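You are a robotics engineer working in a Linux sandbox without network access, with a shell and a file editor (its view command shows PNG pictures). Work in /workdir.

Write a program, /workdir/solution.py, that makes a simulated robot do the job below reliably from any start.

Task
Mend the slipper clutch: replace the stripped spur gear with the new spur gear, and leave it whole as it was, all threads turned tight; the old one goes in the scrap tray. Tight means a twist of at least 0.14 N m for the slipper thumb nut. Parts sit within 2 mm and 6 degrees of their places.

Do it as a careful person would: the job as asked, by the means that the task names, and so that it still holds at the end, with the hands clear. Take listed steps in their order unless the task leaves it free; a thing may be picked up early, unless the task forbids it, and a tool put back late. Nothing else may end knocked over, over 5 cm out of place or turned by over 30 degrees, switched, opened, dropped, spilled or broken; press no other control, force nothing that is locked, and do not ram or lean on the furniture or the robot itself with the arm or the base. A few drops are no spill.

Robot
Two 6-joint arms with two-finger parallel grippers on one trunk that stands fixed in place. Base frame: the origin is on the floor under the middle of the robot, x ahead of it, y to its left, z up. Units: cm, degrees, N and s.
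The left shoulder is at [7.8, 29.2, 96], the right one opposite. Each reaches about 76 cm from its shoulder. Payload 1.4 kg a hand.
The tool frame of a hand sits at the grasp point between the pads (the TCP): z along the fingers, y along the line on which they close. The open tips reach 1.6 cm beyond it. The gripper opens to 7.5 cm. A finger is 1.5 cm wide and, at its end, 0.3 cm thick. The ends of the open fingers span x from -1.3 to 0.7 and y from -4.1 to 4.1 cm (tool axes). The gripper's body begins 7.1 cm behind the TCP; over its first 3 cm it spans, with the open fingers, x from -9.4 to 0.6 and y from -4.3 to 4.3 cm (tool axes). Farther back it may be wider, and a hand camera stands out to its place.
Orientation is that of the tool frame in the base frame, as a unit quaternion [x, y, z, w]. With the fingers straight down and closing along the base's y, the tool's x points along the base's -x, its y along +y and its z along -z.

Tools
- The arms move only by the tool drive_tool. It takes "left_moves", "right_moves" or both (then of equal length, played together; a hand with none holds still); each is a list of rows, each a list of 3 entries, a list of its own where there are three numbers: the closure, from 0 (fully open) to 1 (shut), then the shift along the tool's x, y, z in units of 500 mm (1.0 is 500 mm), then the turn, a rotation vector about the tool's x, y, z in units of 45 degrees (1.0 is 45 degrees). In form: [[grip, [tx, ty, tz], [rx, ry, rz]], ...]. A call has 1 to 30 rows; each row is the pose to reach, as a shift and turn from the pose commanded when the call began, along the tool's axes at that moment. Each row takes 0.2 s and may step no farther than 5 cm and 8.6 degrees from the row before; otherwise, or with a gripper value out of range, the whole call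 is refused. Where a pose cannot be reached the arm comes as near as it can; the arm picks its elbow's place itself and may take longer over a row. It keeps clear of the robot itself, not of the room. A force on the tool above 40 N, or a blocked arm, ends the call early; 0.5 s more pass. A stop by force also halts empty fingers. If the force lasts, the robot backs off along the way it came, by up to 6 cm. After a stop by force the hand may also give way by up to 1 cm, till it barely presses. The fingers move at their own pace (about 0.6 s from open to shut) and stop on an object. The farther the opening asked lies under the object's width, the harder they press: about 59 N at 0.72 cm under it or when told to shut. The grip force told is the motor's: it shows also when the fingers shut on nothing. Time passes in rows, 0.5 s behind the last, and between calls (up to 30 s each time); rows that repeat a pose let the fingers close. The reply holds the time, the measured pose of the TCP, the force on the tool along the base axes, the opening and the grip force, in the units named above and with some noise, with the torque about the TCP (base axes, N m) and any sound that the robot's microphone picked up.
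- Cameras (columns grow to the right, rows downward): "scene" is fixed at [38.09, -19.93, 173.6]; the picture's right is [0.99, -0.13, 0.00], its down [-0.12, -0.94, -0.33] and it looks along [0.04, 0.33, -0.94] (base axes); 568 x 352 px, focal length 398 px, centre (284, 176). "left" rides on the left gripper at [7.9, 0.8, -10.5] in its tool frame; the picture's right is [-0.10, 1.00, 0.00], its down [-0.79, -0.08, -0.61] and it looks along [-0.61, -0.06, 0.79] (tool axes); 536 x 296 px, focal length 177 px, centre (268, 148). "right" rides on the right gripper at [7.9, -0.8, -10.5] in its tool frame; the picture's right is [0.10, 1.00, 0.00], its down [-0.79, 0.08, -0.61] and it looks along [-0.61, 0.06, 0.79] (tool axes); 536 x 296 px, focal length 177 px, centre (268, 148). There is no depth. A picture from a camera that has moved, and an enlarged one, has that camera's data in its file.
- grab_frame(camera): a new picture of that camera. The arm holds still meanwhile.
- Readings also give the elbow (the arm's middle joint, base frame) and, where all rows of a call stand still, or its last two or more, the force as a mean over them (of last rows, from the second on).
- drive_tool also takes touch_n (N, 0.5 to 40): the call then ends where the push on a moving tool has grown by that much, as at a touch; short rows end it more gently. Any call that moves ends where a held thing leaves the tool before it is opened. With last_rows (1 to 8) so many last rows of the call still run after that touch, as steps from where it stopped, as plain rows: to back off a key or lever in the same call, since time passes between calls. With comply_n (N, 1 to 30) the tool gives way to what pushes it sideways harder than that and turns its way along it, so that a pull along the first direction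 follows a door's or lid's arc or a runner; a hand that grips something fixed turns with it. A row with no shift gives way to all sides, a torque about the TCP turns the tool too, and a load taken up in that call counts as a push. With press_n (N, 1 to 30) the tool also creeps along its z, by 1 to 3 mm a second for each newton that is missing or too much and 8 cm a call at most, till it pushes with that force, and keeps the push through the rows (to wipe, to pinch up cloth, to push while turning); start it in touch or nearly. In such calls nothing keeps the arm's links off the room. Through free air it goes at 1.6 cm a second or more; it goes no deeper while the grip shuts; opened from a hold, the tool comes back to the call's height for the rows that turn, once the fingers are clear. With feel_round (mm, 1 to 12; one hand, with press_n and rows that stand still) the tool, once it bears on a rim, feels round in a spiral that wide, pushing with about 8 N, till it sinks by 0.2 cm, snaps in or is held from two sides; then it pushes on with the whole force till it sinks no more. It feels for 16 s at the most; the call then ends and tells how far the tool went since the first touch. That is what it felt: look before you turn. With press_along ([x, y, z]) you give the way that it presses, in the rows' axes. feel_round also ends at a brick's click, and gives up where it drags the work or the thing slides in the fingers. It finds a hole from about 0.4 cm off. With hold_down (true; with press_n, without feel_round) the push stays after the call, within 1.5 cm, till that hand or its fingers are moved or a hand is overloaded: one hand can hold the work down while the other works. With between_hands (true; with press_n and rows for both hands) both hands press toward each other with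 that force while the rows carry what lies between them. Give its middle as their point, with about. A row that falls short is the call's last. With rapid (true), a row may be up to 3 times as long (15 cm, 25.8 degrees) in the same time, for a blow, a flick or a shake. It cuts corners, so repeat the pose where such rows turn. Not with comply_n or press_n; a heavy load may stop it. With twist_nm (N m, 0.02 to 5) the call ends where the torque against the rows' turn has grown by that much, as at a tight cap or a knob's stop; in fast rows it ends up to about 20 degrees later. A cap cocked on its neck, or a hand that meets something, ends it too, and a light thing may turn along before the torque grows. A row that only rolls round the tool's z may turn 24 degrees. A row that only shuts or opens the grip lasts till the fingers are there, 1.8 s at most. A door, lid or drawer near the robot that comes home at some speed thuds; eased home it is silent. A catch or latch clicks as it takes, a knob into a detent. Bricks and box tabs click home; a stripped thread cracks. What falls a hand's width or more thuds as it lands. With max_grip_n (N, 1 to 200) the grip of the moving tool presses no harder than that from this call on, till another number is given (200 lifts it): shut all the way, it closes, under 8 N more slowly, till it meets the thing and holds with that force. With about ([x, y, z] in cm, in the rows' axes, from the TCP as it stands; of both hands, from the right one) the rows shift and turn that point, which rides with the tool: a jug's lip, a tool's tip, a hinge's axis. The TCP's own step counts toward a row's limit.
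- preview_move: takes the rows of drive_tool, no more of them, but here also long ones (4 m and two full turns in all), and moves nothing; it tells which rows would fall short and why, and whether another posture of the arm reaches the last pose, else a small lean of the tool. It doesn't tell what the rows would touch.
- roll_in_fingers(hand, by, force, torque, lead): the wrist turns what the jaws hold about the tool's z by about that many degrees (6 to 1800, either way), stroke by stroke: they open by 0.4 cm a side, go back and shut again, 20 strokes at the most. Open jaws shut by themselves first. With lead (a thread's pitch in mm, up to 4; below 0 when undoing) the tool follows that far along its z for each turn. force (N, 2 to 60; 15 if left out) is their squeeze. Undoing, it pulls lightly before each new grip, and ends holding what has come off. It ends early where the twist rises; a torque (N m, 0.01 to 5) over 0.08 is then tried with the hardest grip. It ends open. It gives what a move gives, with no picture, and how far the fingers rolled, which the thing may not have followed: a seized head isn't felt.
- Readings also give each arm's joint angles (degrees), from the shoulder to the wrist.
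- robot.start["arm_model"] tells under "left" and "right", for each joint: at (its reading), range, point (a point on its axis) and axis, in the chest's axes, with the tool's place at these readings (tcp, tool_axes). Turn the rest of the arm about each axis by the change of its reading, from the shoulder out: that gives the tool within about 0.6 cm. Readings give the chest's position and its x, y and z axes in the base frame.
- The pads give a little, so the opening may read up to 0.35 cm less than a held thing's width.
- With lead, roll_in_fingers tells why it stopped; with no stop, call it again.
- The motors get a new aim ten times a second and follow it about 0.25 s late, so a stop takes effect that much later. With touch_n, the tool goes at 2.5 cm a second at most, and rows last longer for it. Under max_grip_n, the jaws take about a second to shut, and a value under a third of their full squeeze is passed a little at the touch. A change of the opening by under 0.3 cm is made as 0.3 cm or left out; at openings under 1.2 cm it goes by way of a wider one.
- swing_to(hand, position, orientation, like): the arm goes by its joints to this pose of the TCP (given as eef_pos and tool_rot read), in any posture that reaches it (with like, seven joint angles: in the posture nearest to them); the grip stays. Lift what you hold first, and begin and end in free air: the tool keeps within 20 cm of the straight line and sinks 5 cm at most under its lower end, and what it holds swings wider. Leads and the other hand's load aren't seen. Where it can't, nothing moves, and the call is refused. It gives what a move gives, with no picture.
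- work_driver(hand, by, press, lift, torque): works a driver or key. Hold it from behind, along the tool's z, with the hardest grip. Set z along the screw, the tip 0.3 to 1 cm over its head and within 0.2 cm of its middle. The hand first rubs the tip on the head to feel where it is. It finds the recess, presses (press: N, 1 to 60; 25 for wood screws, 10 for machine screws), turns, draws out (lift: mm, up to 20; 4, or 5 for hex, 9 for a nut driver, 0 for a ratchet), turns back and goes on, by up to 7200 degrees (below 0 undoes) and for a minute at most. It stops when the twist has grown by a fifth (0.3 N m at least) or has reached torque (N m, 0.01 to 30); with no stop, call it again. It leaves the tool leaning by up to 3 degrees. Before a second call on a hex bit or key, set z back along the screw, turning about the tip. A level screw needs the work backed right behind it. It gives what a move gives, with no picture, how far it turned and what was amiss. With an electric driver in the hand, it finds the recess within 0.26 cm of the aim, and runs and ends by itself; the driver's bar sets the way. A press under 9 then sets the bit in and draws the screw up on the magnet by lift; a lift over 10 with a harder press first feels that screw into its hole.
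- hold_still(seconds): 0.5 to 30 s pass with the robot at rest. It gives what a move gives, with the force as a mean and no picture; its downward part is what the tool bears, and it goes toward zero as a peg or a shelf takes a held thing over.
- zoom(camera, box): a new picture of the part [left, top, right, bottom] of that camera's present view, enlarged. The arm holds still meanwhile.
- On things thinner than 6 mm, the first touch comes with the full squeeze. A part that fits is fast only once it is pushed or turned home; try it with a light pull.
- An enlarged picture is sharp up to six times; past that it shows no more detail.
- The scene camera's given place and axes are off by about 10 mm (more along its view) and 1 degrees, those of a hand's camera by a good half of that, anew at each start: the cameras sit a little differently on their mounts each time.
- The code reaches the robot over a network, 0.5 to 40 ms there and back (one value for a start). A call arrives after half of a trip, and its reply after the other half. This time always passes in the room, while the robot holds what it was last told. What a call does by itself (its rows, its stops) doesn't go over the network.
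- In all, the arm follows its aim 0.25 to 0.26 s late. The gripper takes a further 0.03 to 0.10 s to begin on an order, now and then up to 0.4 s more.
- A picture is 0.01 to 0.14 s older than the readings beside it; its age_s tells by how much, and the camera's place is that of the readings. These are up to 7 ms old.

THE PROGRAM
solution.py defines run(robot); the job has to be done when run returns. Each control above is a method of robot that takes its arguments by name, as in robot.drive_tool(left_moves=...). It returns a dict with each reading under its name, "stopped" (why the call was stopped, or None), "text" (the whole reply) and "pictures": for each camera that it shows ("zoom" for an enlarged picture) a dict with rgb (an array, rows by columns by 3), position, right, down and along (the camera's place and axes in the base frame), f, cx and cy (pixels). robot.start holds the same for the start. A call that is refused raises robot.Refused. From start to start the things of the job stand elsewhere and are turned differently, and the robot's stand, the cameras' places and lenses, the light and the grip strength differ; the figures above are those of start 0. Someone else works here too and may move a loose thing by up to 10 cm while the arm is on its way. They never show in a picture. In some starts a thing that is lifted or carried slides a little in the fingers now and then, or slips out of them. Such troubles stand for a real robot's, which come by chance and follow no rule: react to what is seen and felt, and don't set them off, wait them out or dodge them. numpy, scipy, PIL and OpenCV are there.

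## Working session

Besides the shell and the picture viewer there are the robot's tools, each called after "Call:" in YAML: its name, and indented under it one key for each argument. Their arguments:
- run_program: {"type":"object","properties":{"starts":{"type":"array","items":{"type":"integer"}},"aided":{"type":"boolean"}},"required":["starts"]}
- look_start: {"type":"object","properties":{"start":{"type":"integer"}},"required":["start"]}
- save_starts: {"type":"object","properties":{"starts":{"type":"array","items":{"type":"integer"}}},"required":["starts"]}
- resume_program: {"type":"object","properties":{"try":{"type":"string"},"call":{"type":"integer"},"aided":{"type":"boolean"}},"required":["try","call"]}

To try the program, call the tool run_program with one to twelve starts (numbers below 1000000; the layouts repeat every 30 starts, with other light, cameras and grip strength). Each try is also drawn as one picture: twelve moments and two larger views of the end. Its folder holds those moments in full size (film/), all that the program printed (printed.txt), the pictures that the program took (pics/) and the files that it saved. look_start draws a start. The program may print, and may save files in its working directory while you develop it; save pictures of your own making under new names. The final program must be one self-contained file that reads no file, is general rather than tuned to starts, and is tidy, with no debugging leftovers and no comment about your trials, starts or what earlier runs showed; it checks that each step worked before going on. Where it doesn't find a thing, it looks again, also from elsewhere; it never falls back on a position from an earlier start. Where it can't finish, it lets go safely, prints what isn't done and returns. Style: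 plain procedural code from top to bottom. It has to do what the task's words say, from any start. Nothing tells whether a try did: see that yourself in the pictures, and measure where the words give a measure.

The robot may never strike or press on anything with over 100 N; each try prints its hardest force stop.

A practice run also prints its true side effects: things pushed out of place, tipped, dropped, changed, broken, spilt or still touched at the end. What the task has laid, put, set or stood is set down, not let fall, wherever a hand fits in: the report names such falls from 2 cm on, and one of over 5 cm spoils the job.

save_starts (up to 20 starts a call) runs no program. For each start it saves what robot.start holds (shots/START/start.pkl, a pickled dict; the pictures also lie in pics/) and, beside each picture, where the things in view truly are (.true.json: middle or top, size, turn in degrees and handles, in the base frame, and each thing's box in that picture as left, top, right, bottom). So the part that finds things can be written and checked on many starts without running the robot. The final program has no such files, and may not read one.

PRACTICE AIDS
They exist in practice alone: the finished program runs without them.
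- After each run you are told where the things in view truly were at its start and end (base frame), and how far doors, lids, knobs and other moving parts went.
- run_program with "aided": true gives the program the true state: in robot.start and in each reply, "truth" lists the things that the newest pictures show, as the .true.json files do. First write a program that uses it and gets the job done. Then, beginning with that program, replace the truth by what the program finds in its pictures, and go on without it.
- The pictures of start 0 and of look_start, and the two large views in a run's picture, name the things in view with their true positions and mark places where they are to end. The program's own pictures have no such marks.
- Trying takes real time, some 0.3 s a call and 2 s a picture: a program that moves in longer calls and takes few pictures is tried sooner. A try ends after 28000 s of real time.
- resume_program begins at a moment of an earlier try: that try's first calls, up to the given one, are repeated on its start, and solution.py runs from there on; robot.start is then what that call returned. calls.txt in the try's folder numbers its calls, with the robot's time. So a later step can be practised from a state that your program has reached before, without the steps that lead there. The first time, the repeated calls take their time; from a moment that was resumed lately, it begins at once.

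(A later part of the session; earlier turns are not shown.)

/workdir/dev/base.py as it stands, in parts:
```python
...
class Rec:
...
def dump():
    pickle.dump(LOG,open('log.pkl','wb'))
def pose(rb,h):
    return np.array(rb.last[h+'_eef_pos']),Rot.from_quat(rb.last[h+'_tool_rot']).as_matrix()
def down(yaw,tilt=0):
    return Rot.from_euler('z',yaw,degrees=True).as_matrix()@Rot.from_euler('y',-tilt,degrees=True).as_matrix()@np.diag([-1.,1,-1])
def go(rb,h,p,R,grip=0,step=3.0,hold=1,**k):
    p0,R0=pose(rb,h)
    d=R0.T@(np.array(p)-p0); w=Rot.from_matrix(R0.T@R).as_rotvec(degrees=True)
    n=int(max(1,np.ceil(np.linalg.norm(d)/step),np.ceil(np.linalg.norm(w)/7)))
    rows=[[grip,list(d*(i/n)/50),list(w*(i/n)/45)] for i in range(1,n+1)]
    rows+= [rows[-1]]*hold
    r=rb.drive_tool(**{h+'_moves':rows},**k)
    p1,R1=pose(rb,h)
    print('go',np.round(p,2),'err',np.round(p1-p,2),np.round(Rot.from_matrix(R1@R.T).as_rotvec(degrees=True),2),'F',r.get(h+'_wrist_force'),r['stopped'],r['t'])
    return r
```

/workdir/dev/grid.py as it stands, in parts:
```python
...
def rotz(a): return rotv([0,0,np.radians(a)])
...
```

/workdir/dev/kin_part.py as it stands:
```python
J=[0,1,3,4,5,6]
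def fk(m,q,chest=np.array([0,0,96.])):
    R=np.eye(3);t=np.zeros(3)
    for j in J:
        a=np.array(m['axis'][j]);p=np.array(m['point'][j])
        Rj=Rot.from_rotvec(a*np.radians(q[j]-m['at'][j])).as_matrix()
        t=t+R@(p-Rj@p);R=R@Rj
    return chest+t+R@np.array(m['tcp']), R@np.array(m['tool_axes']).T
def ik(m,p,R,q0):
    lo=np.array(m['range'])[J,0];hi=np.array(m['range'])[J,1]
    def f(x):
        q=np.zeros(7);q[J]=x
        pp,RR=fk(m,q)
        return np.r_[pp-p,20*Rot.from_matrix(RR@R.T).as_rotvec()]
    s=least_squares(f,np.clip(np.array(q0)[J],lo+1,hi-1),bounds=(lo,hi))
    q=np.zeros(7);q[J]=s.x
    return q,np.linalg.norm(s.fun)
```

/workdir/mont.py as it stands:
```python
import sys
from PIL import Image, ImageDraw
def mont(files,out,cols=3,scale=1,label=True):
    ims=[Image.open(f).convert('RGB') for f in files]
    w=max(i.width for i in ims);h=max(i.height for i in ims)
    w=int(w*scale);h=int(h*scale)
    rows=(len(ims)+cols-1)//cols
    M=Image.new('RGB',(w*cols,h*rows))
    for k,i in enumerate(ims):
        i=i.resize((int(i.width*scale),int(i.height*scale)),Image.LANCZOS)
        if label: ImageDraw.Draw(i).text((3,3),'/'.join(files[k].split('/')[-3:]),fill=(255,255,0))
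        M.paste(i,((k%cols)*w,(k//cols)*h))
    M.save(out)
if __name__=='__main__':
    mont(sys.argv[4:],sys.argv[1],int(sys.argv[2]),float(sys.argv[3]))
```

```bash
cd /workdir; cat > dev/t_err.py <<'EOF'
import sys; sys.path.insert(0,'dev')
from grid import *
from kin import *
np.set_printoptions(precision=2,suppress=True,linewidth=200)
out=pickle.load(open('dev/g.pkl','rb'))
B=rotz(-45)
def axes(m,q):
    R=np.eye(3);t=np.zeros(3);o=[]
    for j in J:
        a=np.array(m['axis'][j]);p=np.array(m['point'][j])
        o.append((R@a,R@p+t+[0,0,96]))
        Rj=Rot.from_rotvec(a*np.radians(q[j]-m['at'][j])).as_matrix()
        t=t+R@(p-Rj@p);R=R@Rj
    return o
for run,(am,c,res) in out.items():
    m=am['left'];A=[];b=[];qs=[]
    for last,p,R,P,Rg,info in res:
        P=P-[0,1,0]; P[:2]+=5*np.round((p[:2]-P[:2])/5)
        pw=B@p+c; Pw=B@P+c; Rw=B@R; RW=B@Rg
        q=last['left_joint angles'];qs.append(np.array(q)[J])
        Rt=Rot.from_quat(last['left_tool_rot']).as_matrix(); pt=np.array(last['left_eef_pos'])
        cols=[]
        for a,o in axes(m,q): cols.append(np.radians(np.r_[np.cross(a,pt-o),a]))
        for k in range(3): cols.append(np.r_[Rt[:,k],0,0,0])
        for k in range(3): cols.append(np.radians(np.r_[np.cross(Rt[:,k],pt-pw),Rt[:,k]]))
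        for k in range(3): cols.append(np.r_[np.eye(3)[k],0,0,0])
        for k in range(3): cols.append(np.radians(np.r_[np.cross(np.eye(3)[k],pt-c),np.eye(3)[k]]))
        ax=axes(m,q)
        for i in (1,2,3,4):
            a,o=ax[i]; cols.append(cols[i]*np.cross(ax[4][1]*0.5+pt*0.5-o,[0,0,-1])@a[:,None][:,0][:,None].T[0:1].T[:,0].reshape(3) if False else cols[i]*(np.cross(ax[4][1]*0.5+pt*0.5-o,[0,0,-1])@a)/30)
        w=Rot.from_matrix(RW@Rw.T).as_rotvec()
        # error at the TCP
        e=np.r_[Pw+RW@Rw.T@(pt-pw)-pt,w]
        W=np.array([1,1,1,20,20,20])
        A.append(np.array(cols).T*W[:,None]);b.append(e*W)
    A=np.array(A);b=np.array(b)
    print(run,'mean err at tcp',b.mean(0)*[1,1,1,2.86,2.86,2.86],'sd',b.std(0)*[1,1,1,2.86,2.86,2.86])
    for name,sel in [('joints+he',list(range(12))),('+sag',list(range(12))+[18,19,20,21]),('+base',list(range(18))),('all',list(range(22)))]:
        M=A[:,:,sel].reshape(-1,len(sel));x=np.linalg.solve(M.T@M+1e-4*np.eye(len(sel)),M.T@b.ravel())
        r=(b.ravel()-M@x).reshape(-1,6)*[1,1,1,2.86,2.86,2.86]
        print(name,x,'res',r.std(0))
    if run.endswith('t3'):
        for i in range(len(r)):
            jr=np.linalg.solve(A[i][:,:6],r[i]/[1,1,1,2.86,2.86,2.86])
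            print(r[i],jr,qs[i]-qs[i-1])
EOF
python3 dev/t_err.py
```

```text
005_start0 mean err at tcp [ 0.02 -0.05 -0.25  0.16  1.69  0.04] sd [0.2  0.16 0.08 0.23 0.12 0.16]
joints+he [-0.76  0.89 -0.61  1.14 -0.66  2.08 -0.37  0.1  -0.05  0.03  0.24  2.63] res [0.07 0.11 0.07 0.1  0.13 0.12]
+sag [-0.75  1.34 -1.87  1.16 -0.67  1.21 -0.38 -0.08 -0.01  0.01  0.18  1.75 -0.35  1.29  0.62 -2.09] res [0.04 0.11 0.05 0.14 0.09 0.12]
+base [-0.45  0.04  0.6   1.26 -1.37  1.41 -0.38 -0.13 -0.2  -0.07  0.19  1.45  0.89  0.3  -0.14  0.52 -0.68 -0.02] res [0.04 0.09 0.04 0.07 0.1  0.13]
all [-0.36 -0.88  0.79  1.01 -1.14  1.03 -0.33 -0.23  0.09 -0.1   0.2   1.    0.93  0.22  0.09  0.32 -0.55 -0.07  0.44  0.16  1.33  0.22] res [0.04 0.08 0.04 0.07 0.07 0.12]
005_start29 mean err at tcp [ 0.31 -0.   -0.81  0.37 -0.02  0.83] sd [0.1  0.13 0.08 0.31 0.22 0.12]
joints+he [ 0.25 -0.29  0.66 -0.79  0.82  1.7  -0.18  0.31  0.71  0.2   0.59  0.74] res [0.05 0.1  0.06 0.14 0.1  0.11]
+sag [ 0.26 -1.79  0.92 -0.85  0.87  2.36 -0.21  0.45  0.9   0.24  0.68  1.38  0.82 -0.22  1.7  -1.52] res [0.03 0.09 0.03 0.11 0.08 0.12]
+base [-0.06  1.05  0.23 -0.66  0.35  0.91 -0.25  0.21  0.57  0.33  0.72  0.13  0.25 -0.05  0.66  0.19 -1.3   0.04] res [0.03 0.09 0.03 0.06 0.09 0.12]
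all [ 0.04 -0.09  0.56 -0.85  0.61  1.51 -0.21  0.32  0.85  0.3   0.74  0.65  0.31 -0.13  0.85 -0.05 -1.21 -0.01  0.55  0.    1.38  0.47] res [0.03 0.08 0.03 0.06 0.06 0.11]
005_start3 mean err at tcp [-0.49  1.14  0.89  1.52  2.83 -3.06] sd [0.31 0.36 0.3  0.74 0.32 0.14]
joints+he [-1.07  2.98 -3.19  3.98 -0.7  -2.61  0.34  0.49 -1.4  -0.01 -0.63  1.54] res [0.11 0.18 0.18 0.14 0.17 0.14]
+sag [-1.07  5.13 -5.67  4.1  -0.78 -2.85  0.36  0.45 -1.4  -0.11 -0.88  1.31 -1.62  2.41  0.65 -5.82] res [0.06 0.17 0.09 0.21 0.25 0.14]
+base [-0.5   0.22  0.33  3.75 -1.37 -1.21  0.35  0.76 -1.81 -0.01 -0.83  2.18  1.86  0.1  -0.43  0.73 -0.58  0.01] res [0.04 0.09 0.05 0.07 0.11 0.14]
all [-0.43 -0.5   0.38  3.52 -1.13 -1.12  0.41  0.77 -1.48 -0.03 -0.86  2.24  1.81  0.03 -0.17  0.54 -0.4  -0.01  0.41  0.06  1.86 -0.64] res [0.04 0.08 0.05 0.07 0.08 0.13]
[ 0.01  0.1   0.05 -0.02 -0.1   0.11] [-0.14 -0.16  0.1  -0.04  0.01 -0.04] [-13.  -13.5  15.8  -5.6  -4.9 -13. ]
[ 0.04  0.04  0.07 -0.12  0.01  0.03] [-0.13 -0.02 -0.13  0.1  -0.14 -0.06] [ 0.9  3.1 -2.8  2.6  9.9 29.7]
[ 0.01  0.02  0.09 -0.14  0.13 -0.01] [-0.12  0.02 -0.25  0.26 -0.2  -0.11] [ 0.6  3.1 -5.1 10.2  7.3 31. ]
[-0.06 -0.13 -0.01  0.06  0.05 -0.21] [ 0.24  0.04 -0.03  0.07  0.04  0.02] [ -0.2  -1.8   4.2  -8.5  -5.3 -30.1]
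[-0.05 -0.12 -0.04  0.06 -0.04 -0.16] [ 0.23 -0.02  0.12 -0.12  0.08  0.04] [ -1.8  -2.7   2.8  -4.7 -12.2 -30.2]
[-0.05 -0.09  0.01  0.1  -0.06 -0.09] [ 0.22 -0.06  0.04 -0.02  0.15  0.09] [ -1.   -0.1  -0.8   2.7  -9.5 -29.5]
[-0.05 -0.08 -0.02  0.14  0.02 -0.1 ] [ 0.2   0.01  0.03 -0.    0.14  0.09] [ -1.    3.9  -5.9  10.5  -7.6 -31.3]
[ 0.01  0.1  -0.06 -0.01  0.07  0.14] [-0.17  0.02  0.1  -0.06 -0.04 -0.02] [ 0.4 -0.8  3.4 -8.3  6.2 30.6]
[-0.01  0.05 -0.03 -0.12 -0.    0.05] [-0.12 -0.08  0.18 -0.14 -0.13 -0.03] [ 1.6 -2.7  2.8 -4.2 11.1 30. ]
[ 0.05  0.05  0.01 -0.14 -0.03  0.06] [-0.16 -0.01  0.01 -0.07 -0.15 -0.03] [  0.1  -8.6  12.5 -14.2   0.3   0.3]
[-0.01  0.06  0.03 -0.09 -0.03  0.12] [-0.12 -0.13  0.11 -0.03 -0.07  0.02] [  0.   15.6 -23.7  26.6  -0.1  -0.2]
[-0.04  0.02 -0.06 -0.04  0.02  0.05] [-0.03 -0.08  0.24 -0.16 -0.04  0.04] [  0.   -5.3   9.5 -11.    0.1   0.3]
[-0.01 -0.13 -0.01 -0.06 -0.02 -0.12] [ 0.18  0.04 -0.04 -0.03 -0.05  0.06] [-1.   7.4 -9.3 19.  -0.1 -0.9]
[-0.02 -0.13 -0.01  0.01 -0.01 -0.22] [ 0.23  0.04 -0.04 -0.01  0.01  0.01] [-4.3  0.6 -0.4  0.8  0.1 34.4]
[ 0.   -0.11 -0.05  0.16  0.18 -0.24] [ 0.24  0.3  -0.3   0.21  0.12  0.  ] [-3.1 -4.5  8.4 -1.9 -0.1 38.1]
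[ 0.06  0.08  0.    0.   -0.02  0.18] [-0.15  0.04 -0.07  0.01  0.01  0.02] [  2.4   2.3  -6.1   0.7   0.2 -36.6]
[ 0.05 -0.   -0.03 -0.05 -0.12  0.18] [-0.05 -0.01  0.06 -0.18 -0.01  0.13] [  4.8   3.4  -3.7   1.7  -0.1 -36.3]
[-0.    0.06 -0.14 -0.    0.19  0.17] [-0.12  0.18  0.07 -0.08 -0.08  0.04] [  4.1  -0.3   2.2  -0.3  -0.1 -36.1]
[-0.04 -0.13 -0.09  0.08  0.12 -0.23] [ 0.24  0.18 -0.04  0.01  0.04  0.01] [-3.8 -0.1 -1.3 -0.2  0.  34.9]
[ 0.01  0.12 -0.03  0.04 -0.01  0.12] [-0.16 -0.05  0.14 -0.08  0.02 -0.06] [  0.4  -9.9  12.9 -23.1   0.2   2.5]
[ 0.03  0.1  -0.    0.04 -0.05  0.13] [-0.13 -0.05  0.09 -0.07  0.06 -0.02] [ 0.5  0.   0.1 -0.3  0.   0.1]
[-0.01  0.02  0.03  0.07 -0.12  0.03] [ 0.04 -0.13  0.12 -0.07  0.12  0.03] [-0.2  0.   0.  -0.1 -0.2 -0.1]
[-0.01  0.    0.05  0.02 -0.07  0.06] [ 0.03 -0.1   0.02  0.02  0.08  0.06] [ 0.1  0.   0.1  0.   0.1 -0.5]
[ 0.01  0.02  0.03  0.06 -0.09  0.02] [ 0.01 -0.07  0.03 -0.02  0.1  -0.  ] [ 0.   0.   0.   0.  -0.2  0. ]
[-0.05 -0.08 -0.   -0.01 -0.06 -0.15] [ 0.15 -0.1   0.14 -0.1   0.01 -0.  ] [-0.1  0.   1.5 -0.1  0.1  0. ]
[-0.07 -0.12 -0.04  0.06 -0.02 -0.16] [ 0.23 -0.04  0.14 -0.1   0.08  0.05] [-0.6 -0.6 -0.1  0.  -0.1 -0.3]
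[-0.04 -0.1  -0.05  0.05 -0.02 -0.14] [ 0.2   0.02  0.08 -0.1   0.07  0.03] [ 0.1 -0.2  0.   0.  -0.4  0. ]
[-0.01  0.1  -0.    0.01 -0.02  0.08] [-0.13 -0.1   0.13 -0.04  0.   -0.05] [ 0.3  0.  -0.1  0.   0.1  0.3]
[ 0.01  0.05 -0.01 -0.07 -0.04  0.05] [-0.1  -0.07  0.12 -0.11 -0.07 -0.03] [ 0.5  0.  -1.5  0.6  0.1  0.3]
[ 0.02  0.05  0.02 -0.11 -0.07  0.07] [-0.11 -0.08  0.07 -0.08 -0.09 -0.01] [ 0.   0.   0.   0.   0.1 -0.1]
[ 0.01  0.03  0.05 -0.09 -0.08  0.06] [-0.07 -0.12  0.05 -0.03 -0.05  0.01] [ 0.1  0.1  1.7 -1.2  0.5  0.2]
[ 0.02 -0.06  0.01  0.03  0.09 -0.12] [ 0.11  0.15 -0.17  0.11  0.01 -0.01] [ -9.7 -20.4  20.6   0.8  -2.5  -9.3]
[ 0.05  0.1   0.02 -0.    0.08  0.15] [-0.28  0.11 -0.17  0.15 -0.06 -0.12] [  0.6  -2.4  20.9 -18.8  -0.6   1. ]
[ 0.06  0.08  0.06  0.04 -0.01  0.17] [-0.19 -0.05 -0.14  0.2   0.03 -0.03] [  0.1   7.2   6.5 -15.2  -0.5   0.2]
[ 0.02 -0.06  0.03 -0.05  0.07 -0.11] [ 0.1   0.02 -0.15  0.2  -0.05  0.01] [-9.5  5.1 -2.7  0.  -2.6 -9.4]
[ 0.01 -0.04  0.01 -0.01  0.13 -0.11] [ 0.08  0.15 -0.16  0.15 -0.03 -0.02] [ -0.6 -14.4 -20.8  36.   -0.5  -0.5]
[ 0.02  0.03  0.05 -0.05 -0.03  0.03] [-0.07 -0.06 -0.03  0.04 -0.04 -0.03] [ 31.6  33.  -38.    1.6   9.9  29.5]
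[0.07 0.04 0.09 0.03 0.01 0.06] [-0.09  0.01 -0.25  0.27  0.01 -0.03] [  0.6   7.6   8.7 -14.5   1.2   1.2]
[ 0.01  0.05 -0.07  0.02  0.1   0.01] [-0.08  0.05  0.07 -0.03 -0.06 -0.06] [  0.1  -4.1 -12.3  18.4   0.1  -0.2]
```

```bash
cd /workdir; sed -i "s/^    print('go'/    say('go'/" dev/base.py; cat >> dev/base.py <<'EOF'
NOTES=open('notes.txt','w')
def say(*a):
    print(*a,file=NOTES,flush=True)
def proj(p,X):
    d=np.array(X)-p['position']; z=d@p['along']
    return p['cx']+p['f']*(d@p['right'])/z, p['cy']+p['f']*(d@p['down'])/z
EOF
cat > dev/e3.py <<'EOF'
def run(robot):
    rb=Rec(robot)
    S=robot.start['pictures']['scene']
    p=np.array([30,12,100.])
    v=p-S['position'];v/=np.linalg.norm(v)
    def shot(w=45):
        u,vv=proj(S,pose(rb,'left')[0]+[0,0,2])
        rb.zoom(camera='scene',box=[int(u-w),int(vv-w*0.62),int(u+w),int(vv+w*0.62)])
    go(rb,'right',[25,-30,101],down(0))
    z=np.array([0,0,-1.]);z-=v*(v@z);z/=np.linalg.norm(z)
    R=np.array([np.cross(v,z),v,z]).T
    for g in (0,1):
        for i in range(2): go(rb,'left',p,R,grip=g,hold=3)
        shot();shot(90)
    R2=R@Rot.from_euler('z',-25,degrees=True).as_matrix()
    go(rb,'left',p,R2,grip=0,hold=3);shot()
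    R=np.array([-v,np.cross(z,-v),z]).T
    for g in (0,0.75,1):
        for i in range(2): go(rb,'left',p,R,grip=g,hold=3)
        shot()
    shot(90)
    dump()
EOF
cat dev/base.py dev/e3.py > solution.py
```

```text
(no output)
```

Call:
run_program:
  starts: [10]

```text
start 10: the program ran to its end; ended at 14 s after 21 calls; force stops 0; side effects: none; picture: runs/006_start10/film.png
truly, at the start (base frame, cm): new spur gear middle [42.3, -13.2, 76.4], turned -80.0 degrees; outer slipper plate middle [45.0, 6.2, 84.5], turned -45.0 degrees; slipper thumb nut middle [45.0, 6.2, 86.9], turned -45.0 degrees; stripped spur gear middle [45.0, 6.2, 83.5], turned -45.0 degrees; scrap tray top [57.1, -3.0, 77.0], turned -45.0 degrees; transmission middle [43.3, 7.9, 81.9], turned -45.0 degrees; repair board middle [44.3, 5.4, 76.2], turned -45.0 degrees; scrap tray middle [57.1, -3.0, 77.8], turned -45.0 degrees; slipper leaflet middle [69.3, 28.2, 88.3], turned -40.0 degrees
truly, at the end (base frame, cm): new spur gear middle [42.3, -13.2, 76.4], turned -80.0 degrees; outer slipper plate middle [45.0, 6.2, 84.5], turned -45.0 degrees; slipper thumb nut middle [45.0, 6.2, 86.9], turned -45.0 degrees; stripped spur gear middle [45.0, 6.2, 83.5], turned -45.0 degrees; scrap tray top [57.1, -3.0, 77.0], turned -45.0 degrees; transmission middle [43.3, 7.9, 81.9], turned -45.0 degrees; repair board middle [44.3, 5.4, 76.2], turned -45.0 degrees; scrap tray middle [57.1, -3.0, 77.8], turned -45.0 degrees
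```

```bash
cd /workdir; d=$(ls -d runs/* | tail -1); cat $d/notes.txt; python3 mont.py pics/m.png 3 1 $d/pics/*zoom.png
```

```text
go [ 25 -30 101] err [ 0.4  -0.05 -0.02] [-0.92 -0.23 -0.23] F [3.4, -0.3, 0.4] None 2.4
go [ 30.  12. 100.] err [0.33 1.05 0.51] [ 5.19 -7.25 46.83] F [-0.6, 0.3, -0.7] None 4.5
go [ 30.  12. 100.] err [0.3  0.96 0.5 ] [ 4.37 -6.71 43.09] F [0.5, -0.5, 1.2] None 5.3
go [ 30.  12. 100.] err [0.27 0.82 0.38] [ 3.65 -6.48 40.13] F [-1.1, 0.7, -0.1] None 6.6
go [ 30.  12. 100.] err [0.23 0.82 0.25] [ 3.02 -6.09 36.53] F [-1.8, 1.0, -1.5] None 7.4
go [ 30.  12. 100.] err [0.24 0.73 0.07] [-1.91 -6.8  11.5 ] F [3.4, -1.1, 2.7] None 8.2
go [ 30.  12. 100.] err [ 0.1   0.75 -0.01] [-14.14  -7.4  -50.01] F [0.8, 0.2, 0.4] None 9.0
go [ 30.  12. 100.] err [-0.1   0.64 -0.14] [-13.35  -6.91 -46.21] F [-3.1, 2.3, -1.5] None 9.8
go [ 30.  12. 100.] err [-0.19  0.53 -0.3 ] [-12.54  -6.62 -43.  ] F [-2.0, -0.2, 0.1] None 11.1
go [ 30.  12. 100.] err [-0.28  0.46 -0.41] [-11.89  -6.3  -40.06] F [-1.6, 0.3, -0.2] None 11.9
go [ 30.  12. 100.] err [-0.35  0.4  -0.39] [-11.29  -6.19 -37.43] F [-1.4, 0.1, 0.5] None 12.7
go [ 30.  12. 100.] err [-0.37  0.3  -0.68] [-10.45  -5.54 -33.97] F [1.5, -1.1, 0.5] None 13.6
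```

View /workdir/pics/m.png

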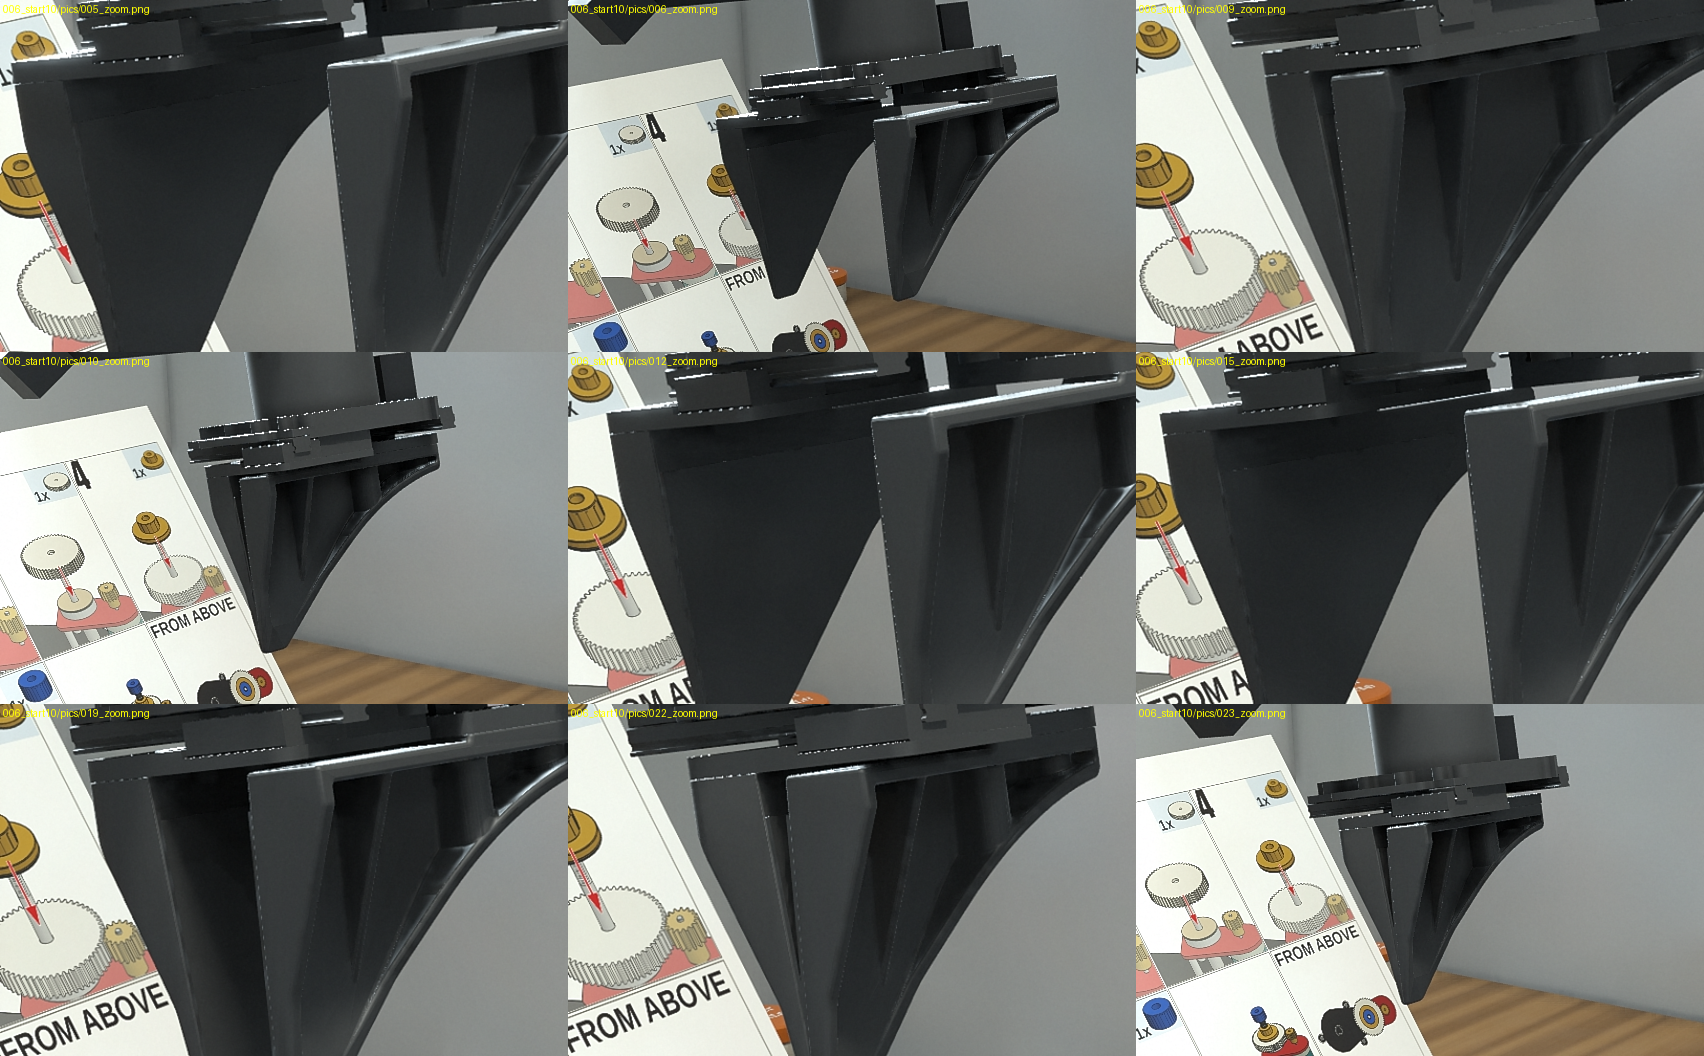

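```bash
cd /workdir; cat > dev/showlog.py <<'EOF'
import pickle,sys
L=pickle.load(open(sys.argv[1]+'/log.pkl','rb'))
a,b=(int(sys.argv[2]),int(sys.argv[3])) if len(sys.argv)>3 else (0,len(L))
for i,(n,k,r) in list(enumerate(L))[a:b]:
    if n in('zoom','grab_frame','start'): continue
    t=[l for l in r['text'].split('\n') if not l.startswith(('right_','chest','left_elbow'))]
    print(i,n,{x:y for x,y in k.items() if not x.endswith('moves')},' | '.join(t).replace('left_',''))
EOF
python3 dev/showlog.py runs/006_start10 1 4;python3 dev/showlog.py runs/006_start10 10 14
```

```text
1 drive_tool {} t: 2.4 | eef_pos: [30.47, 13.86, 101.11] | tool_rot: [0.002, 1.0, -0.003, 0.004] | wrist_force: [0.6, 0.0, -0.4] | torque: [0.02, 0.05, -0.03] | gripper_width: 7.5 | gripper_force: 0.1 | joint angles: [29.2, 12.7, 0.0, 83.3, 83.4, 89.9, 29.0] | right joints allow a turn about the tool's z of: [120.0, -130.0]
2 drive_tool {} t: 4.5 | eef_pos: [30.33, 13.05, 100.51] | tool_rot: [0.389, 0.919, -0.046, -0.041] | wrist_force: [-0.6, 0.3, -0.7] | torque: [0.05, -0.03, 0.03] | gripper_width: 7.5 | gripper_force: 0.0 | joint angles: [33.3, 18.7, 0.0, 77.7, 87.3, 84.0, -12.7] | left hand out of reach, approached as far as the arm can: row 8 (row 8: joint 4 at its end (1 is at the shoulder); short by 0.2 cm and 7.0 degrees) | left joints allow a turn about the tool's z of: [110.0, -140.0]
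3 drive_tool {} t: 5.3 | eef_pos: [30.3, 12.96, 100.5] | tool_rot: [0.419, 0.905, -0.052, -0.043] | wrist_force: [0.5, -0.5, 1.2] | torque: [0.09, -0.12, 0.05] | gripper_width: 7.5 | gripper_force: 0.0 | joint angles: [33.6, 18.7, 0.0, 77.7, 87.4, 83.3, -16.2] | left hand out of reach, approached as far as the arm can: row 1 (row 1: joint 4 at its end (1 is at the shoulder); short by 0.1 cm and 3.0 degrees) | left joints allow a turn about the tool's z of: [100.0, -140.0]
10 drive_tool {} t: 8.2 | eef_pos: [30.24, 12.73, 100.07] | tool_rot: [0.475, 0.877, -0.059, -0.047] | wrist_force: [3.4, -1.1, 2.7] | torque: [0.0, 0.05, 0.02] | gripper_width: 7.46 | gripper_force: 0.1 | joint angles: [34.6, 19.2, 0.0, 78.1, 87.3, 82.7, -22.6] | left hand out of reach, approached as far as the arm can: row 1 (row 1: joint 4 at its end (1 is at the shoulder); short by 0.2 cm and 4.0 degrees) | left joints allow a turn about the tool's z of: [90.0, -150.0]
12 drive_tool {} t: 9.0 | eef_pos: [30.1, 12.75, 99.99] | tool_rot: [0.457, 0.886, -0.058, -0.051] | wrist_force: [0.8, 0.2, 0.4] | torque: [0.0, -0.03, 0.02] | gripper_width: 7.46 | gripper_force: 0.1 | joint angles: [34.4, 19.4, 0.0, 78.1, 87.5, 82.7, -20.4] | left hand out of reach, approached as far as the arm can: row 1 (row 1: joint 4 at its end (1 is at the shoulder); short by 0.1 cm and 3.0 degrees) | left joints allow a turn about the tool's z of: [100.0, -140.0]
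13 drive_tool {} t: 9.8 | eef_pos: [29.9, 12.64, 99.86] | tool_rot: [0.427, 0.901, -0.056, -0.057] | wrist_force: [-3.1, 2.3, -1.5] | torque: [-0.02, -0.13, -0.07] | gripper_width: 7.46 | gripper_force: 0.0 | joint angles: [34.3, 19.8, 0.0, 78.1, 87.6, 82.7, -16.8] | left hand out of reach, approached as far as the arm can: row 1 (row 1: joint 4 at its end (1 is at the shoulder); short by 0.1 cm and 3.0 degrees) | left joints allow a turn about the tool's z of: [100.0, -140.0]
```

```bash
cd /workdir; cat > dev/e4.py <<'EOF'
from scipy.optimize import least_squares
def run(robot):
    rb=Rec(robot)
    T={t['name']:t for t in robot.start['truth'] if 'centre' in t}
    c=np.array(T['stripped spur gear']['centre'])
    m=robot.start['arm_model']['left']
    go(rb,'right',[25,-30,101],down(0))
    az=np.degrees(np.arctan2(c[1]-30,c[0]-6))
    p=np.array([c[0],c[1],94]);R=down(az,15)
    r=rb.swing_to(hand='left',position=list(p),orientation=list(Rot.from_matrix(R).as_quat()))
    say(r['text'])
    q0,e=ik(m,p,R,m['at'])
    pc,Rc=fk(m,q0)
    seq=list(np.arange(0,2.01,0.2))+list(np.arange(1.8,-2.01,-0.2))+list(np.arange(-1.8,2.01,0.2))+[2,2,2,-1,-1,-1,1,1,1]
    D=[]
    for a in seq:
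        q=q0+a*np.array([1,1,0,1,1,1,1])
        p1,R1=fk(m,q)
        row=[0,list(Rc.T@(p1-pc)/50),list(Rot.from_matrix(Rc.T@R1).as_rotvec(degrees=True)/45)]
        r=rb.drive_tool(left_moves=[row]);pc,Rc=p1,R1
        D.append((a,q,r['left_joint angles'],r['left_eef_pos'],r['left_tool_rot'],r['t'],r['left_wrist_force'],r['left_torque']))
    pickle.dump(D,open('stair.pkl','wb'))
    # side view of the fingers
    b=np.array([c[0]-9.5,c[1]-2,80.5])
    go(rb,'left',b+[0,0,12],down(0));go(rb,'left',b,down(0));go(rb,'left',b,down(0))
    for g in (0,1):
        go(rb,'left',b,down(0),grip=g,hold=4)
        rb.zoom(camera='left',box=[268-134,148-138,268+134,148+10])
        rb.zoom(camera='left',box=[268-67,148-55,268+67,148+19])
    for yaw,off in ((90,[0,-13,6]),(60,[-6,-12,7])):
        R=down(yaw,28)
        go(rb,'right',b+off+[0,-4,6],R);go(rb,'right',b+off,R)
        for g in (1,0):
            go(rb,'left',b,down(0),grip=g,hold=4)
            rb.zoom(camera='left',box=[268-134,148-138,268+134,148+10])
            r=rb.zoom(camera='right',box=[268-134,148-138,268+134,148+10])
            u,v=proj(r['pictures']['zoom'],b);u=134+u/2;v=10+v/2
            rb.zoom(camera='right',box=[int(u-45),int(v-25),int(u+45),int(v+25)])
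    dump()
EOF
cat dev/base.py dev/kin_part.py dev/e4.py > solution.py
```

```text
(no output)
```

Call:
run_program:
  starts: [0,3]
  aided: true

```text
start 0: the program crashed; ended at 45 s after 57 calls; force stops 0; side effects: none; picture: runs/007_start0/film.png
truly, at the start (base frame, cm): new spur gear middle [44.3, -4.8, 77.0], turned -91.0 degrees; outer slipper plate middle [45.0, 13.2, 84.5], turned -45.0 degrees; slipper thumb nut middle [45.0, 13.2, 86.9], turned -45.0 degrees; stripped spur gear middle [45.0, 13.2, 83.5], turned -45.0 degrees; scrap tray top [57.1, 4.0, 77.0], turned -45.0 degrees; transmission middle [43.3, 14.9, 81.9], turned -45.0 degrees; repair board middle [44.3, 12.5, 76.2], turned -45.0 degrees; scrap tray middle [57.1, 4.0, 77.8], turned -45.0 degrees; slipper leaflet middle [65.8, 34.5, 88.3], turned -56.0 degrees
truly, at the end (base frame, cm): new spur gear middle [44.3, -4.8, 77.0], turned -91.0 degrees; outer slipper plate middle [45.0, 13.2, 84.5], turned -45.0 degrees; slipper thumb nut middle [45.0, 13.2, 86.9], turned -45.0 degrees; stripped spur gear middle [45.0, 13.2, 83.5], turned -45.0 degrees; scrap tray top [57.1, 4.0, 77.0], turned -45.0 degrees; transmission middle [43.3, 14.9, 81.9], turned -45.0 degrees; repair board middle [44.3, 12.5, 76.2], turned -45.0 degrees; scrap tray middle [57.1, 4.0, 77.8], turned -45.0 degrees; slipper leaflet middle [65.8, 34.5, 88.3], turned -56.0 degrees
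Traceback (most recent call last):
  File "solution.py", line 72, in run
    r=rb.drive_tool(left_moves=[row]);pc,Rc=p1,R1
  File "solution.py", line 9, in f
    r=getattr(s.r,n)(**k)
Refused: row 1 steps farther than a row can; nothing moved

start 3: the program crashed; ended at 42 s after 57 calls; force stops 0; side effects: none; picture: runs/007_start3/film.png
truly, at the start (base frame, cm): new spur gear middle [31.5, 10.0, 77.0], turned -51.0 degrees; outer slipper plate middle [41.5, 16.8, 84.5], turned -45.0 degrees; slipper thumb nut middle [41.5, 16.8, 86.9], turned -45.0 degrees; stripped spur gear middle [41.5, 16.8, 83.5], turned -45.0 degrees; scrap tray top [53.5, 7.6, 77.0], turned -45.0 degrees; transmission middle [39.8, 18.5, 81.9], turned -45.0 degrees; repair board middle [40.8, 16.1, 76.2], turned -45.0 degrees; slipper leaflet middle [62.9, 37.4, 88.3], turned -52.0 degrees; scrap tray middle [53.5, 7.6, 77.8], turned -45.0 degrees
truly, at the end (base frame, cm): new spur gear middle [31.5, 10.0, 77.0], turned -51.0 degrees; outer slipper plate middle [41.5, 16.8, 84.5], turned -45.0 degrees; slipper thumb nut middle [41.5, 16.8, 86.9], turned -45.0 degrees; stripped spur gear middle [41.5, 16.8, 83.5], turned -45.0 degrees; scrap tray top [53.5, 7.6, 77.0], turned -45.0 degrees; transmission middle [39.8, 18.5, 81.9], turned -45.0 degrees; repair board middle [40.8, 16.1, 76.2], turned -45.0 degrees; scrap tray middle [53.5, 7.6, 77.8], turned -45.0 degrees; slipper leaflet middle [62.9, 37.4, 88.3], turned -52.0 degrees
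Traceback (most recent call last):
  File "solution.py", line 72, in run
    r=rb.drive_tool(left_moves=[row]);pc,Rc=p1,R1
  File "solution.py", line 9, in f
    r=getattr(s.r,n)(**k)
Refused: row 1 steps farther than a row can; nothing moved
```

```bash
cd /workdir; cat > dev/t_stair.py <<'EOF'
import sys; sys.path.insert(0,'dev')
from kin import *
import cv2
np.set_printoptions(precision=2,suppress=True,linewidth=200)
img=np.full((800,1600,3),255,np.uint8)
for k,run in enumerate(sys.argv[1:]):
    D=pickle.load(open(run+'/stair.pkl','rb'))
    a=np.array([d[0] for d in D]);qc=np.array([d[1] for d in D])[:,J];qm=np.array([d[2] for d in D])[:,J]
    for j in range(6):
        x0=(j%3)*533+10;y0=(j//3)*400+200
        cv2.line(img,(x0,y0),(x0+500,y0),(200,200,200))
        for s in (-1,1): cv2.line(img,(x0,y0+s*100),(x0+500,y0+s*100),(200,200,200))
        pts=np.c_[x0+np.arange(len(a))*8,y0-100*(qc[:,j]-qm[:,j])].astype(np.int32)
        cv2.polylines(img,[pts],False,[(255,0,0),(0,0,255)][k],1)
        for p in pts: cv2.circle(img,tuple(map(int,p)),2,[(255,0,0),(0,0,255)][k],-1)
    print(np.diff([d[5] for d in D])[:5])
    for d in D[-10:]: print(d[0],d[3],d[2],d[6],d[7])
cv2.imwrite('pics/p.png',img)
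EOF
python3 dev/t_stair.py runs/007_start0 runs/007_start3; python3 mont.py pics/m.png 4 0.8 runs/007_start0/pics/*zoom.png; head -12 runs/007_start0/notes.txt | tail -9
```

```text
left_tool_rot: [0.199, 0.971, -0.023, 0.128]
left_wrist_force: [-6.6, 2.3, -2.2]
left_torque: [0.03, 0.03, 0.05]
left_gripper_width: 7.5
left_gripper_force: 0.1
left_joint angles: [23.7, 29.6, 0.0, 75.1, 60.3, 90.5, 0.5]
left_elbow: [19.79, 23.91, 118.99]
right_eef_pos: [25.22, -30.15, 101.05]
right_tool_rot: [0.001, 1.0, -0.007, -0.002]Traceback (most recent call last):
  File "/workdir/dev/t_stair.py", line 7, in <module>
    D=pickle.load(open(run+'/stair.pkl','rb'))
                  ~~~~^^^^^^^^^^^^^^^^^^^^^^^
FileNotFoundError: [Errno 2] No such file or directory: 'runs/007_start0/stair.pkl'
Traceback (most recent call last):
  File "/workdir/mont.py", line 15, in <module>
    mont(sys.argv[4:],sys.argv[1],int(sys.argv[2]),float(sys.argv[3]))
    ~~~~^^^^^^^^^^^^^^^^^^^^^^^^^^^^^^^^^^^^^^^^^^^^^^^^^^^^^^^^^^^^^^
  File "/workdir/mont.py", line 4, in mont
    ims=[Image.open(f).convert('RGB') for f in files]
         ~~~~~~~~~~^^^
FileNotFoundError: [Errno 2] No such file or directory: 'runs/007_start0/pics/*zoom.png'
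```

View /workdir/pics/p.png

```text
The path /workdir/pics/p.png does not exist. Please provide a valid path.
```

View /workdir/pics/m.png

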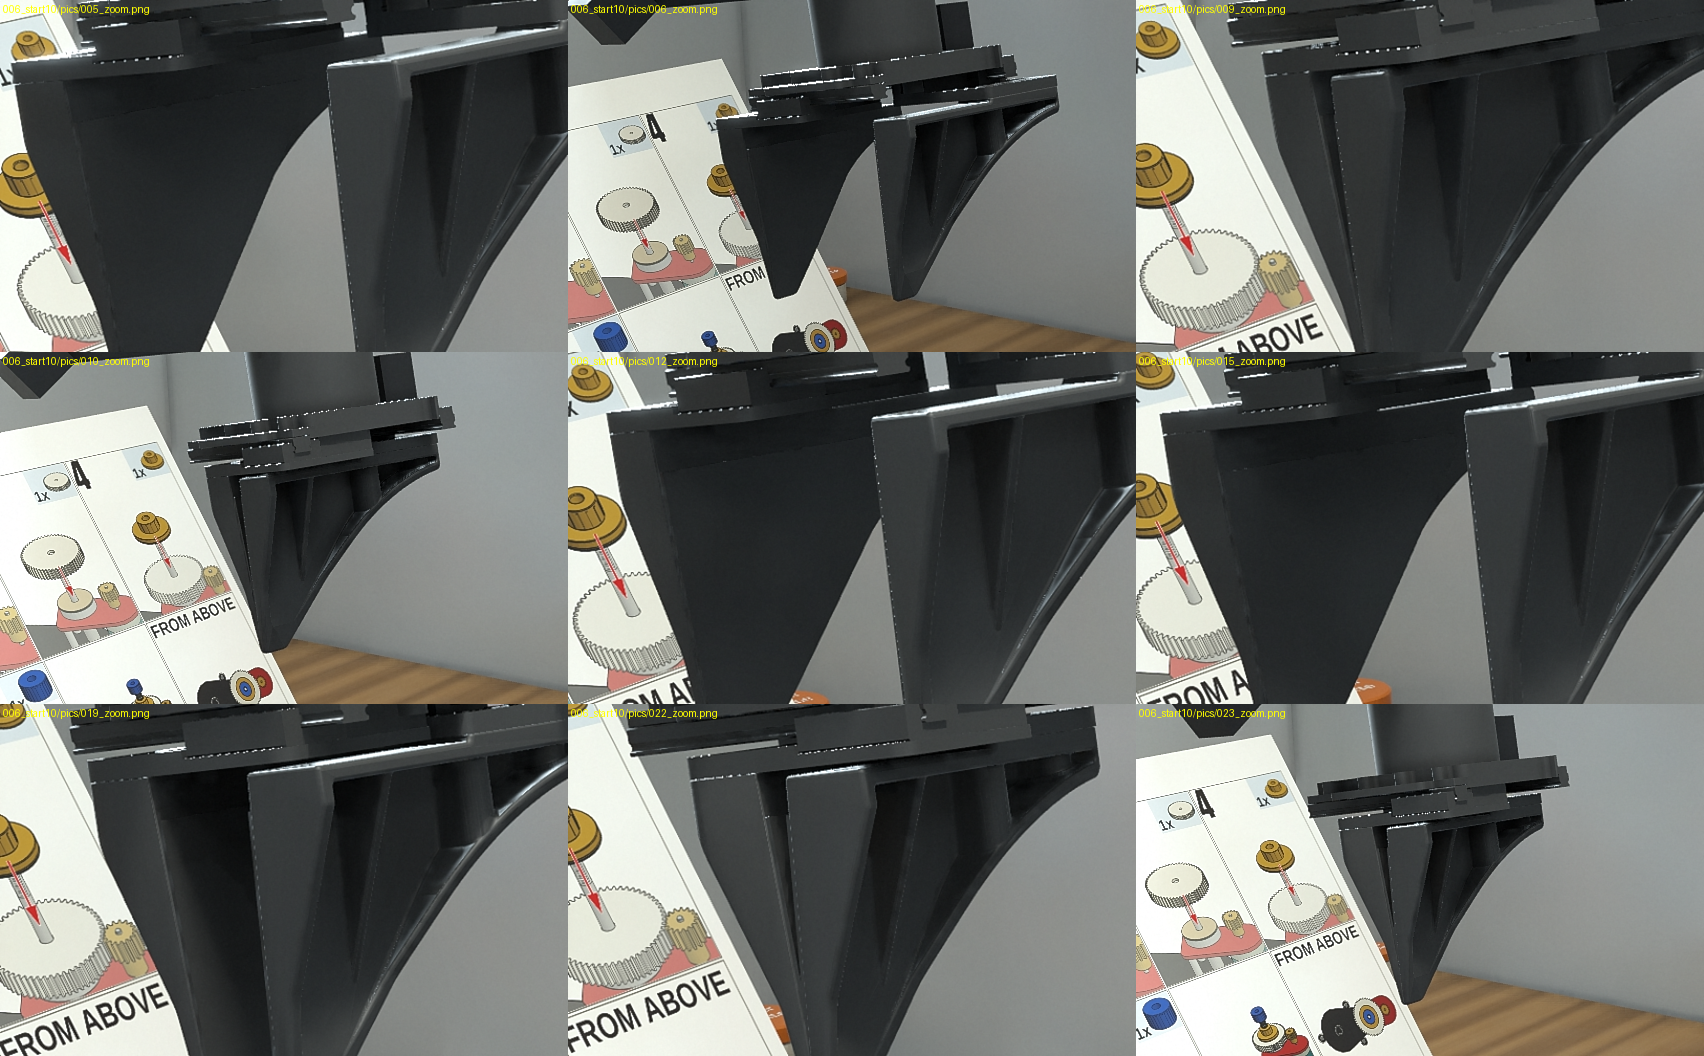

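```bash
cd /workdir; sed -i 's/\[2,2,2,-1,-1,-1,1,1,1\]/[2,2,2,0.5,0.5,-1,-1,0.5,0.5]/' dev/e4.py; cat dev/base.py dev/kin_part.py dev/e4.py > solution.py
```

```text
(no output)
```

Call:
run_program:
  starts: [0,3]
  aided: true

```text
start 0: the program ran to its end; ended at 71 s after 91 calls; force stops 1, the hardest at 40 N; side effects: slipper nut is still touched; picture: runs/008_start0/film.png
truly, at the start (base frame, cm): new spur gear middle [44.3, -4.8, 77.0], turned -91.0 degrees; outer slipper plate middle [45.0, 13.2, 84.5], turned -45.0 degrees; slipper thumb nut middle [45.0, 13.2, 86.9], turned -45.0 degrees; stripped spur gear middle [45.0, 13.2, 83.5], turned -45.0 degrees; scrap tray top [57.1, 4.0, 77.0], turned -45.0 degrees; transmission middle [43.3, 14.9, 81.9], turned -45.0 degrees; repair board middle [44.3, 12.5, 76.2], turned -45.0 degrees; scrap tray middle [57.1, 4.0, 77.8], turned -45.0 degrees; slipper leaflet middle [65.8, 34.5, 88.3], turned -56.0 degrees
truly, at the end (base frame, cm): new spur gear middle [44.3, -4.8, 77.0], turned -91.0 degrees; outer slipper plate middle [45.1, 13.2, 84.5], turned -45.0 degrees; slipper thumb nut middle [45.1, 13.2, 87.0], turned -45.0 degrees; stripped spur gear middle [45.1, 13.2, 83.5], turned -45.0 degrees; scrap tray top [57.1, 4.0, 77.0], turned -45.0 degrees; transmission middle [43.4, 14.9, 82.0], turned -45.0 degrees; repair board middle [44.3, 12.5, 76.2], turned -45.0 degrees; scrap tray middle [57.1, 4.0, 77.8], turned -45.0 degrees; slipper leaflet middle [65.8, 34.5, 88.3], turned -56.0 degrees

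start 3: the program ran to its end; ended at 68 s after 91 calls; force stops 0; side effects: slipper nut is still touched; picture: runs/008_start3/film.png
truly, at the start (base frame, cm): new spur gear middle [31.5, 10.0, 77.0], turned -51.0 degrees; outer slipper plate middle [41.5, 16.8, 84.5], turned -45.0 degrees; slipper thumb nut middle [41.5, 16.8, 86.9], turned -45.0 degrees; stripped spur gear middle [41.5, 16.8, 83.5], turned -45.0 degrees; scrap tray top [53.5, 7.6, 77.0], turned -45.0 degrees; transmission middle [39.8, 18.5, 81.9], turned -45.0 degrees; repair board middle [40.8, 16.1, 76.2], turned -45.0 degrees; slipper leaflet middle [62.9, 37.4, 88.3], turned -52.0 degrees; scrap tray middle [53.5, 7.6, 77.8], turned -45.0 degrees
truly, at the end (base frame, cm): new spur gear middle [31.5, 10.0, 77.0], turned -51.0 degrees; stripped spur gear middle [41.6, 16.8, 83.5], turned -45.0 degrees; scrap tray top [53.5, 7.6, 77.0], turned -45.0 degrees; transmission middle [39.9, 18.5, 81.9], turned -45.0 degrees; repair board middle [40.8, 16.1, 76.2], turned -45.0 degrees; scrap tray middle [53.5, 7.6, 77.8], turned -45.0 degrees; slipper leaflet middle [62.9, 37.4, 88.3], turned -52.0 degrees
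```

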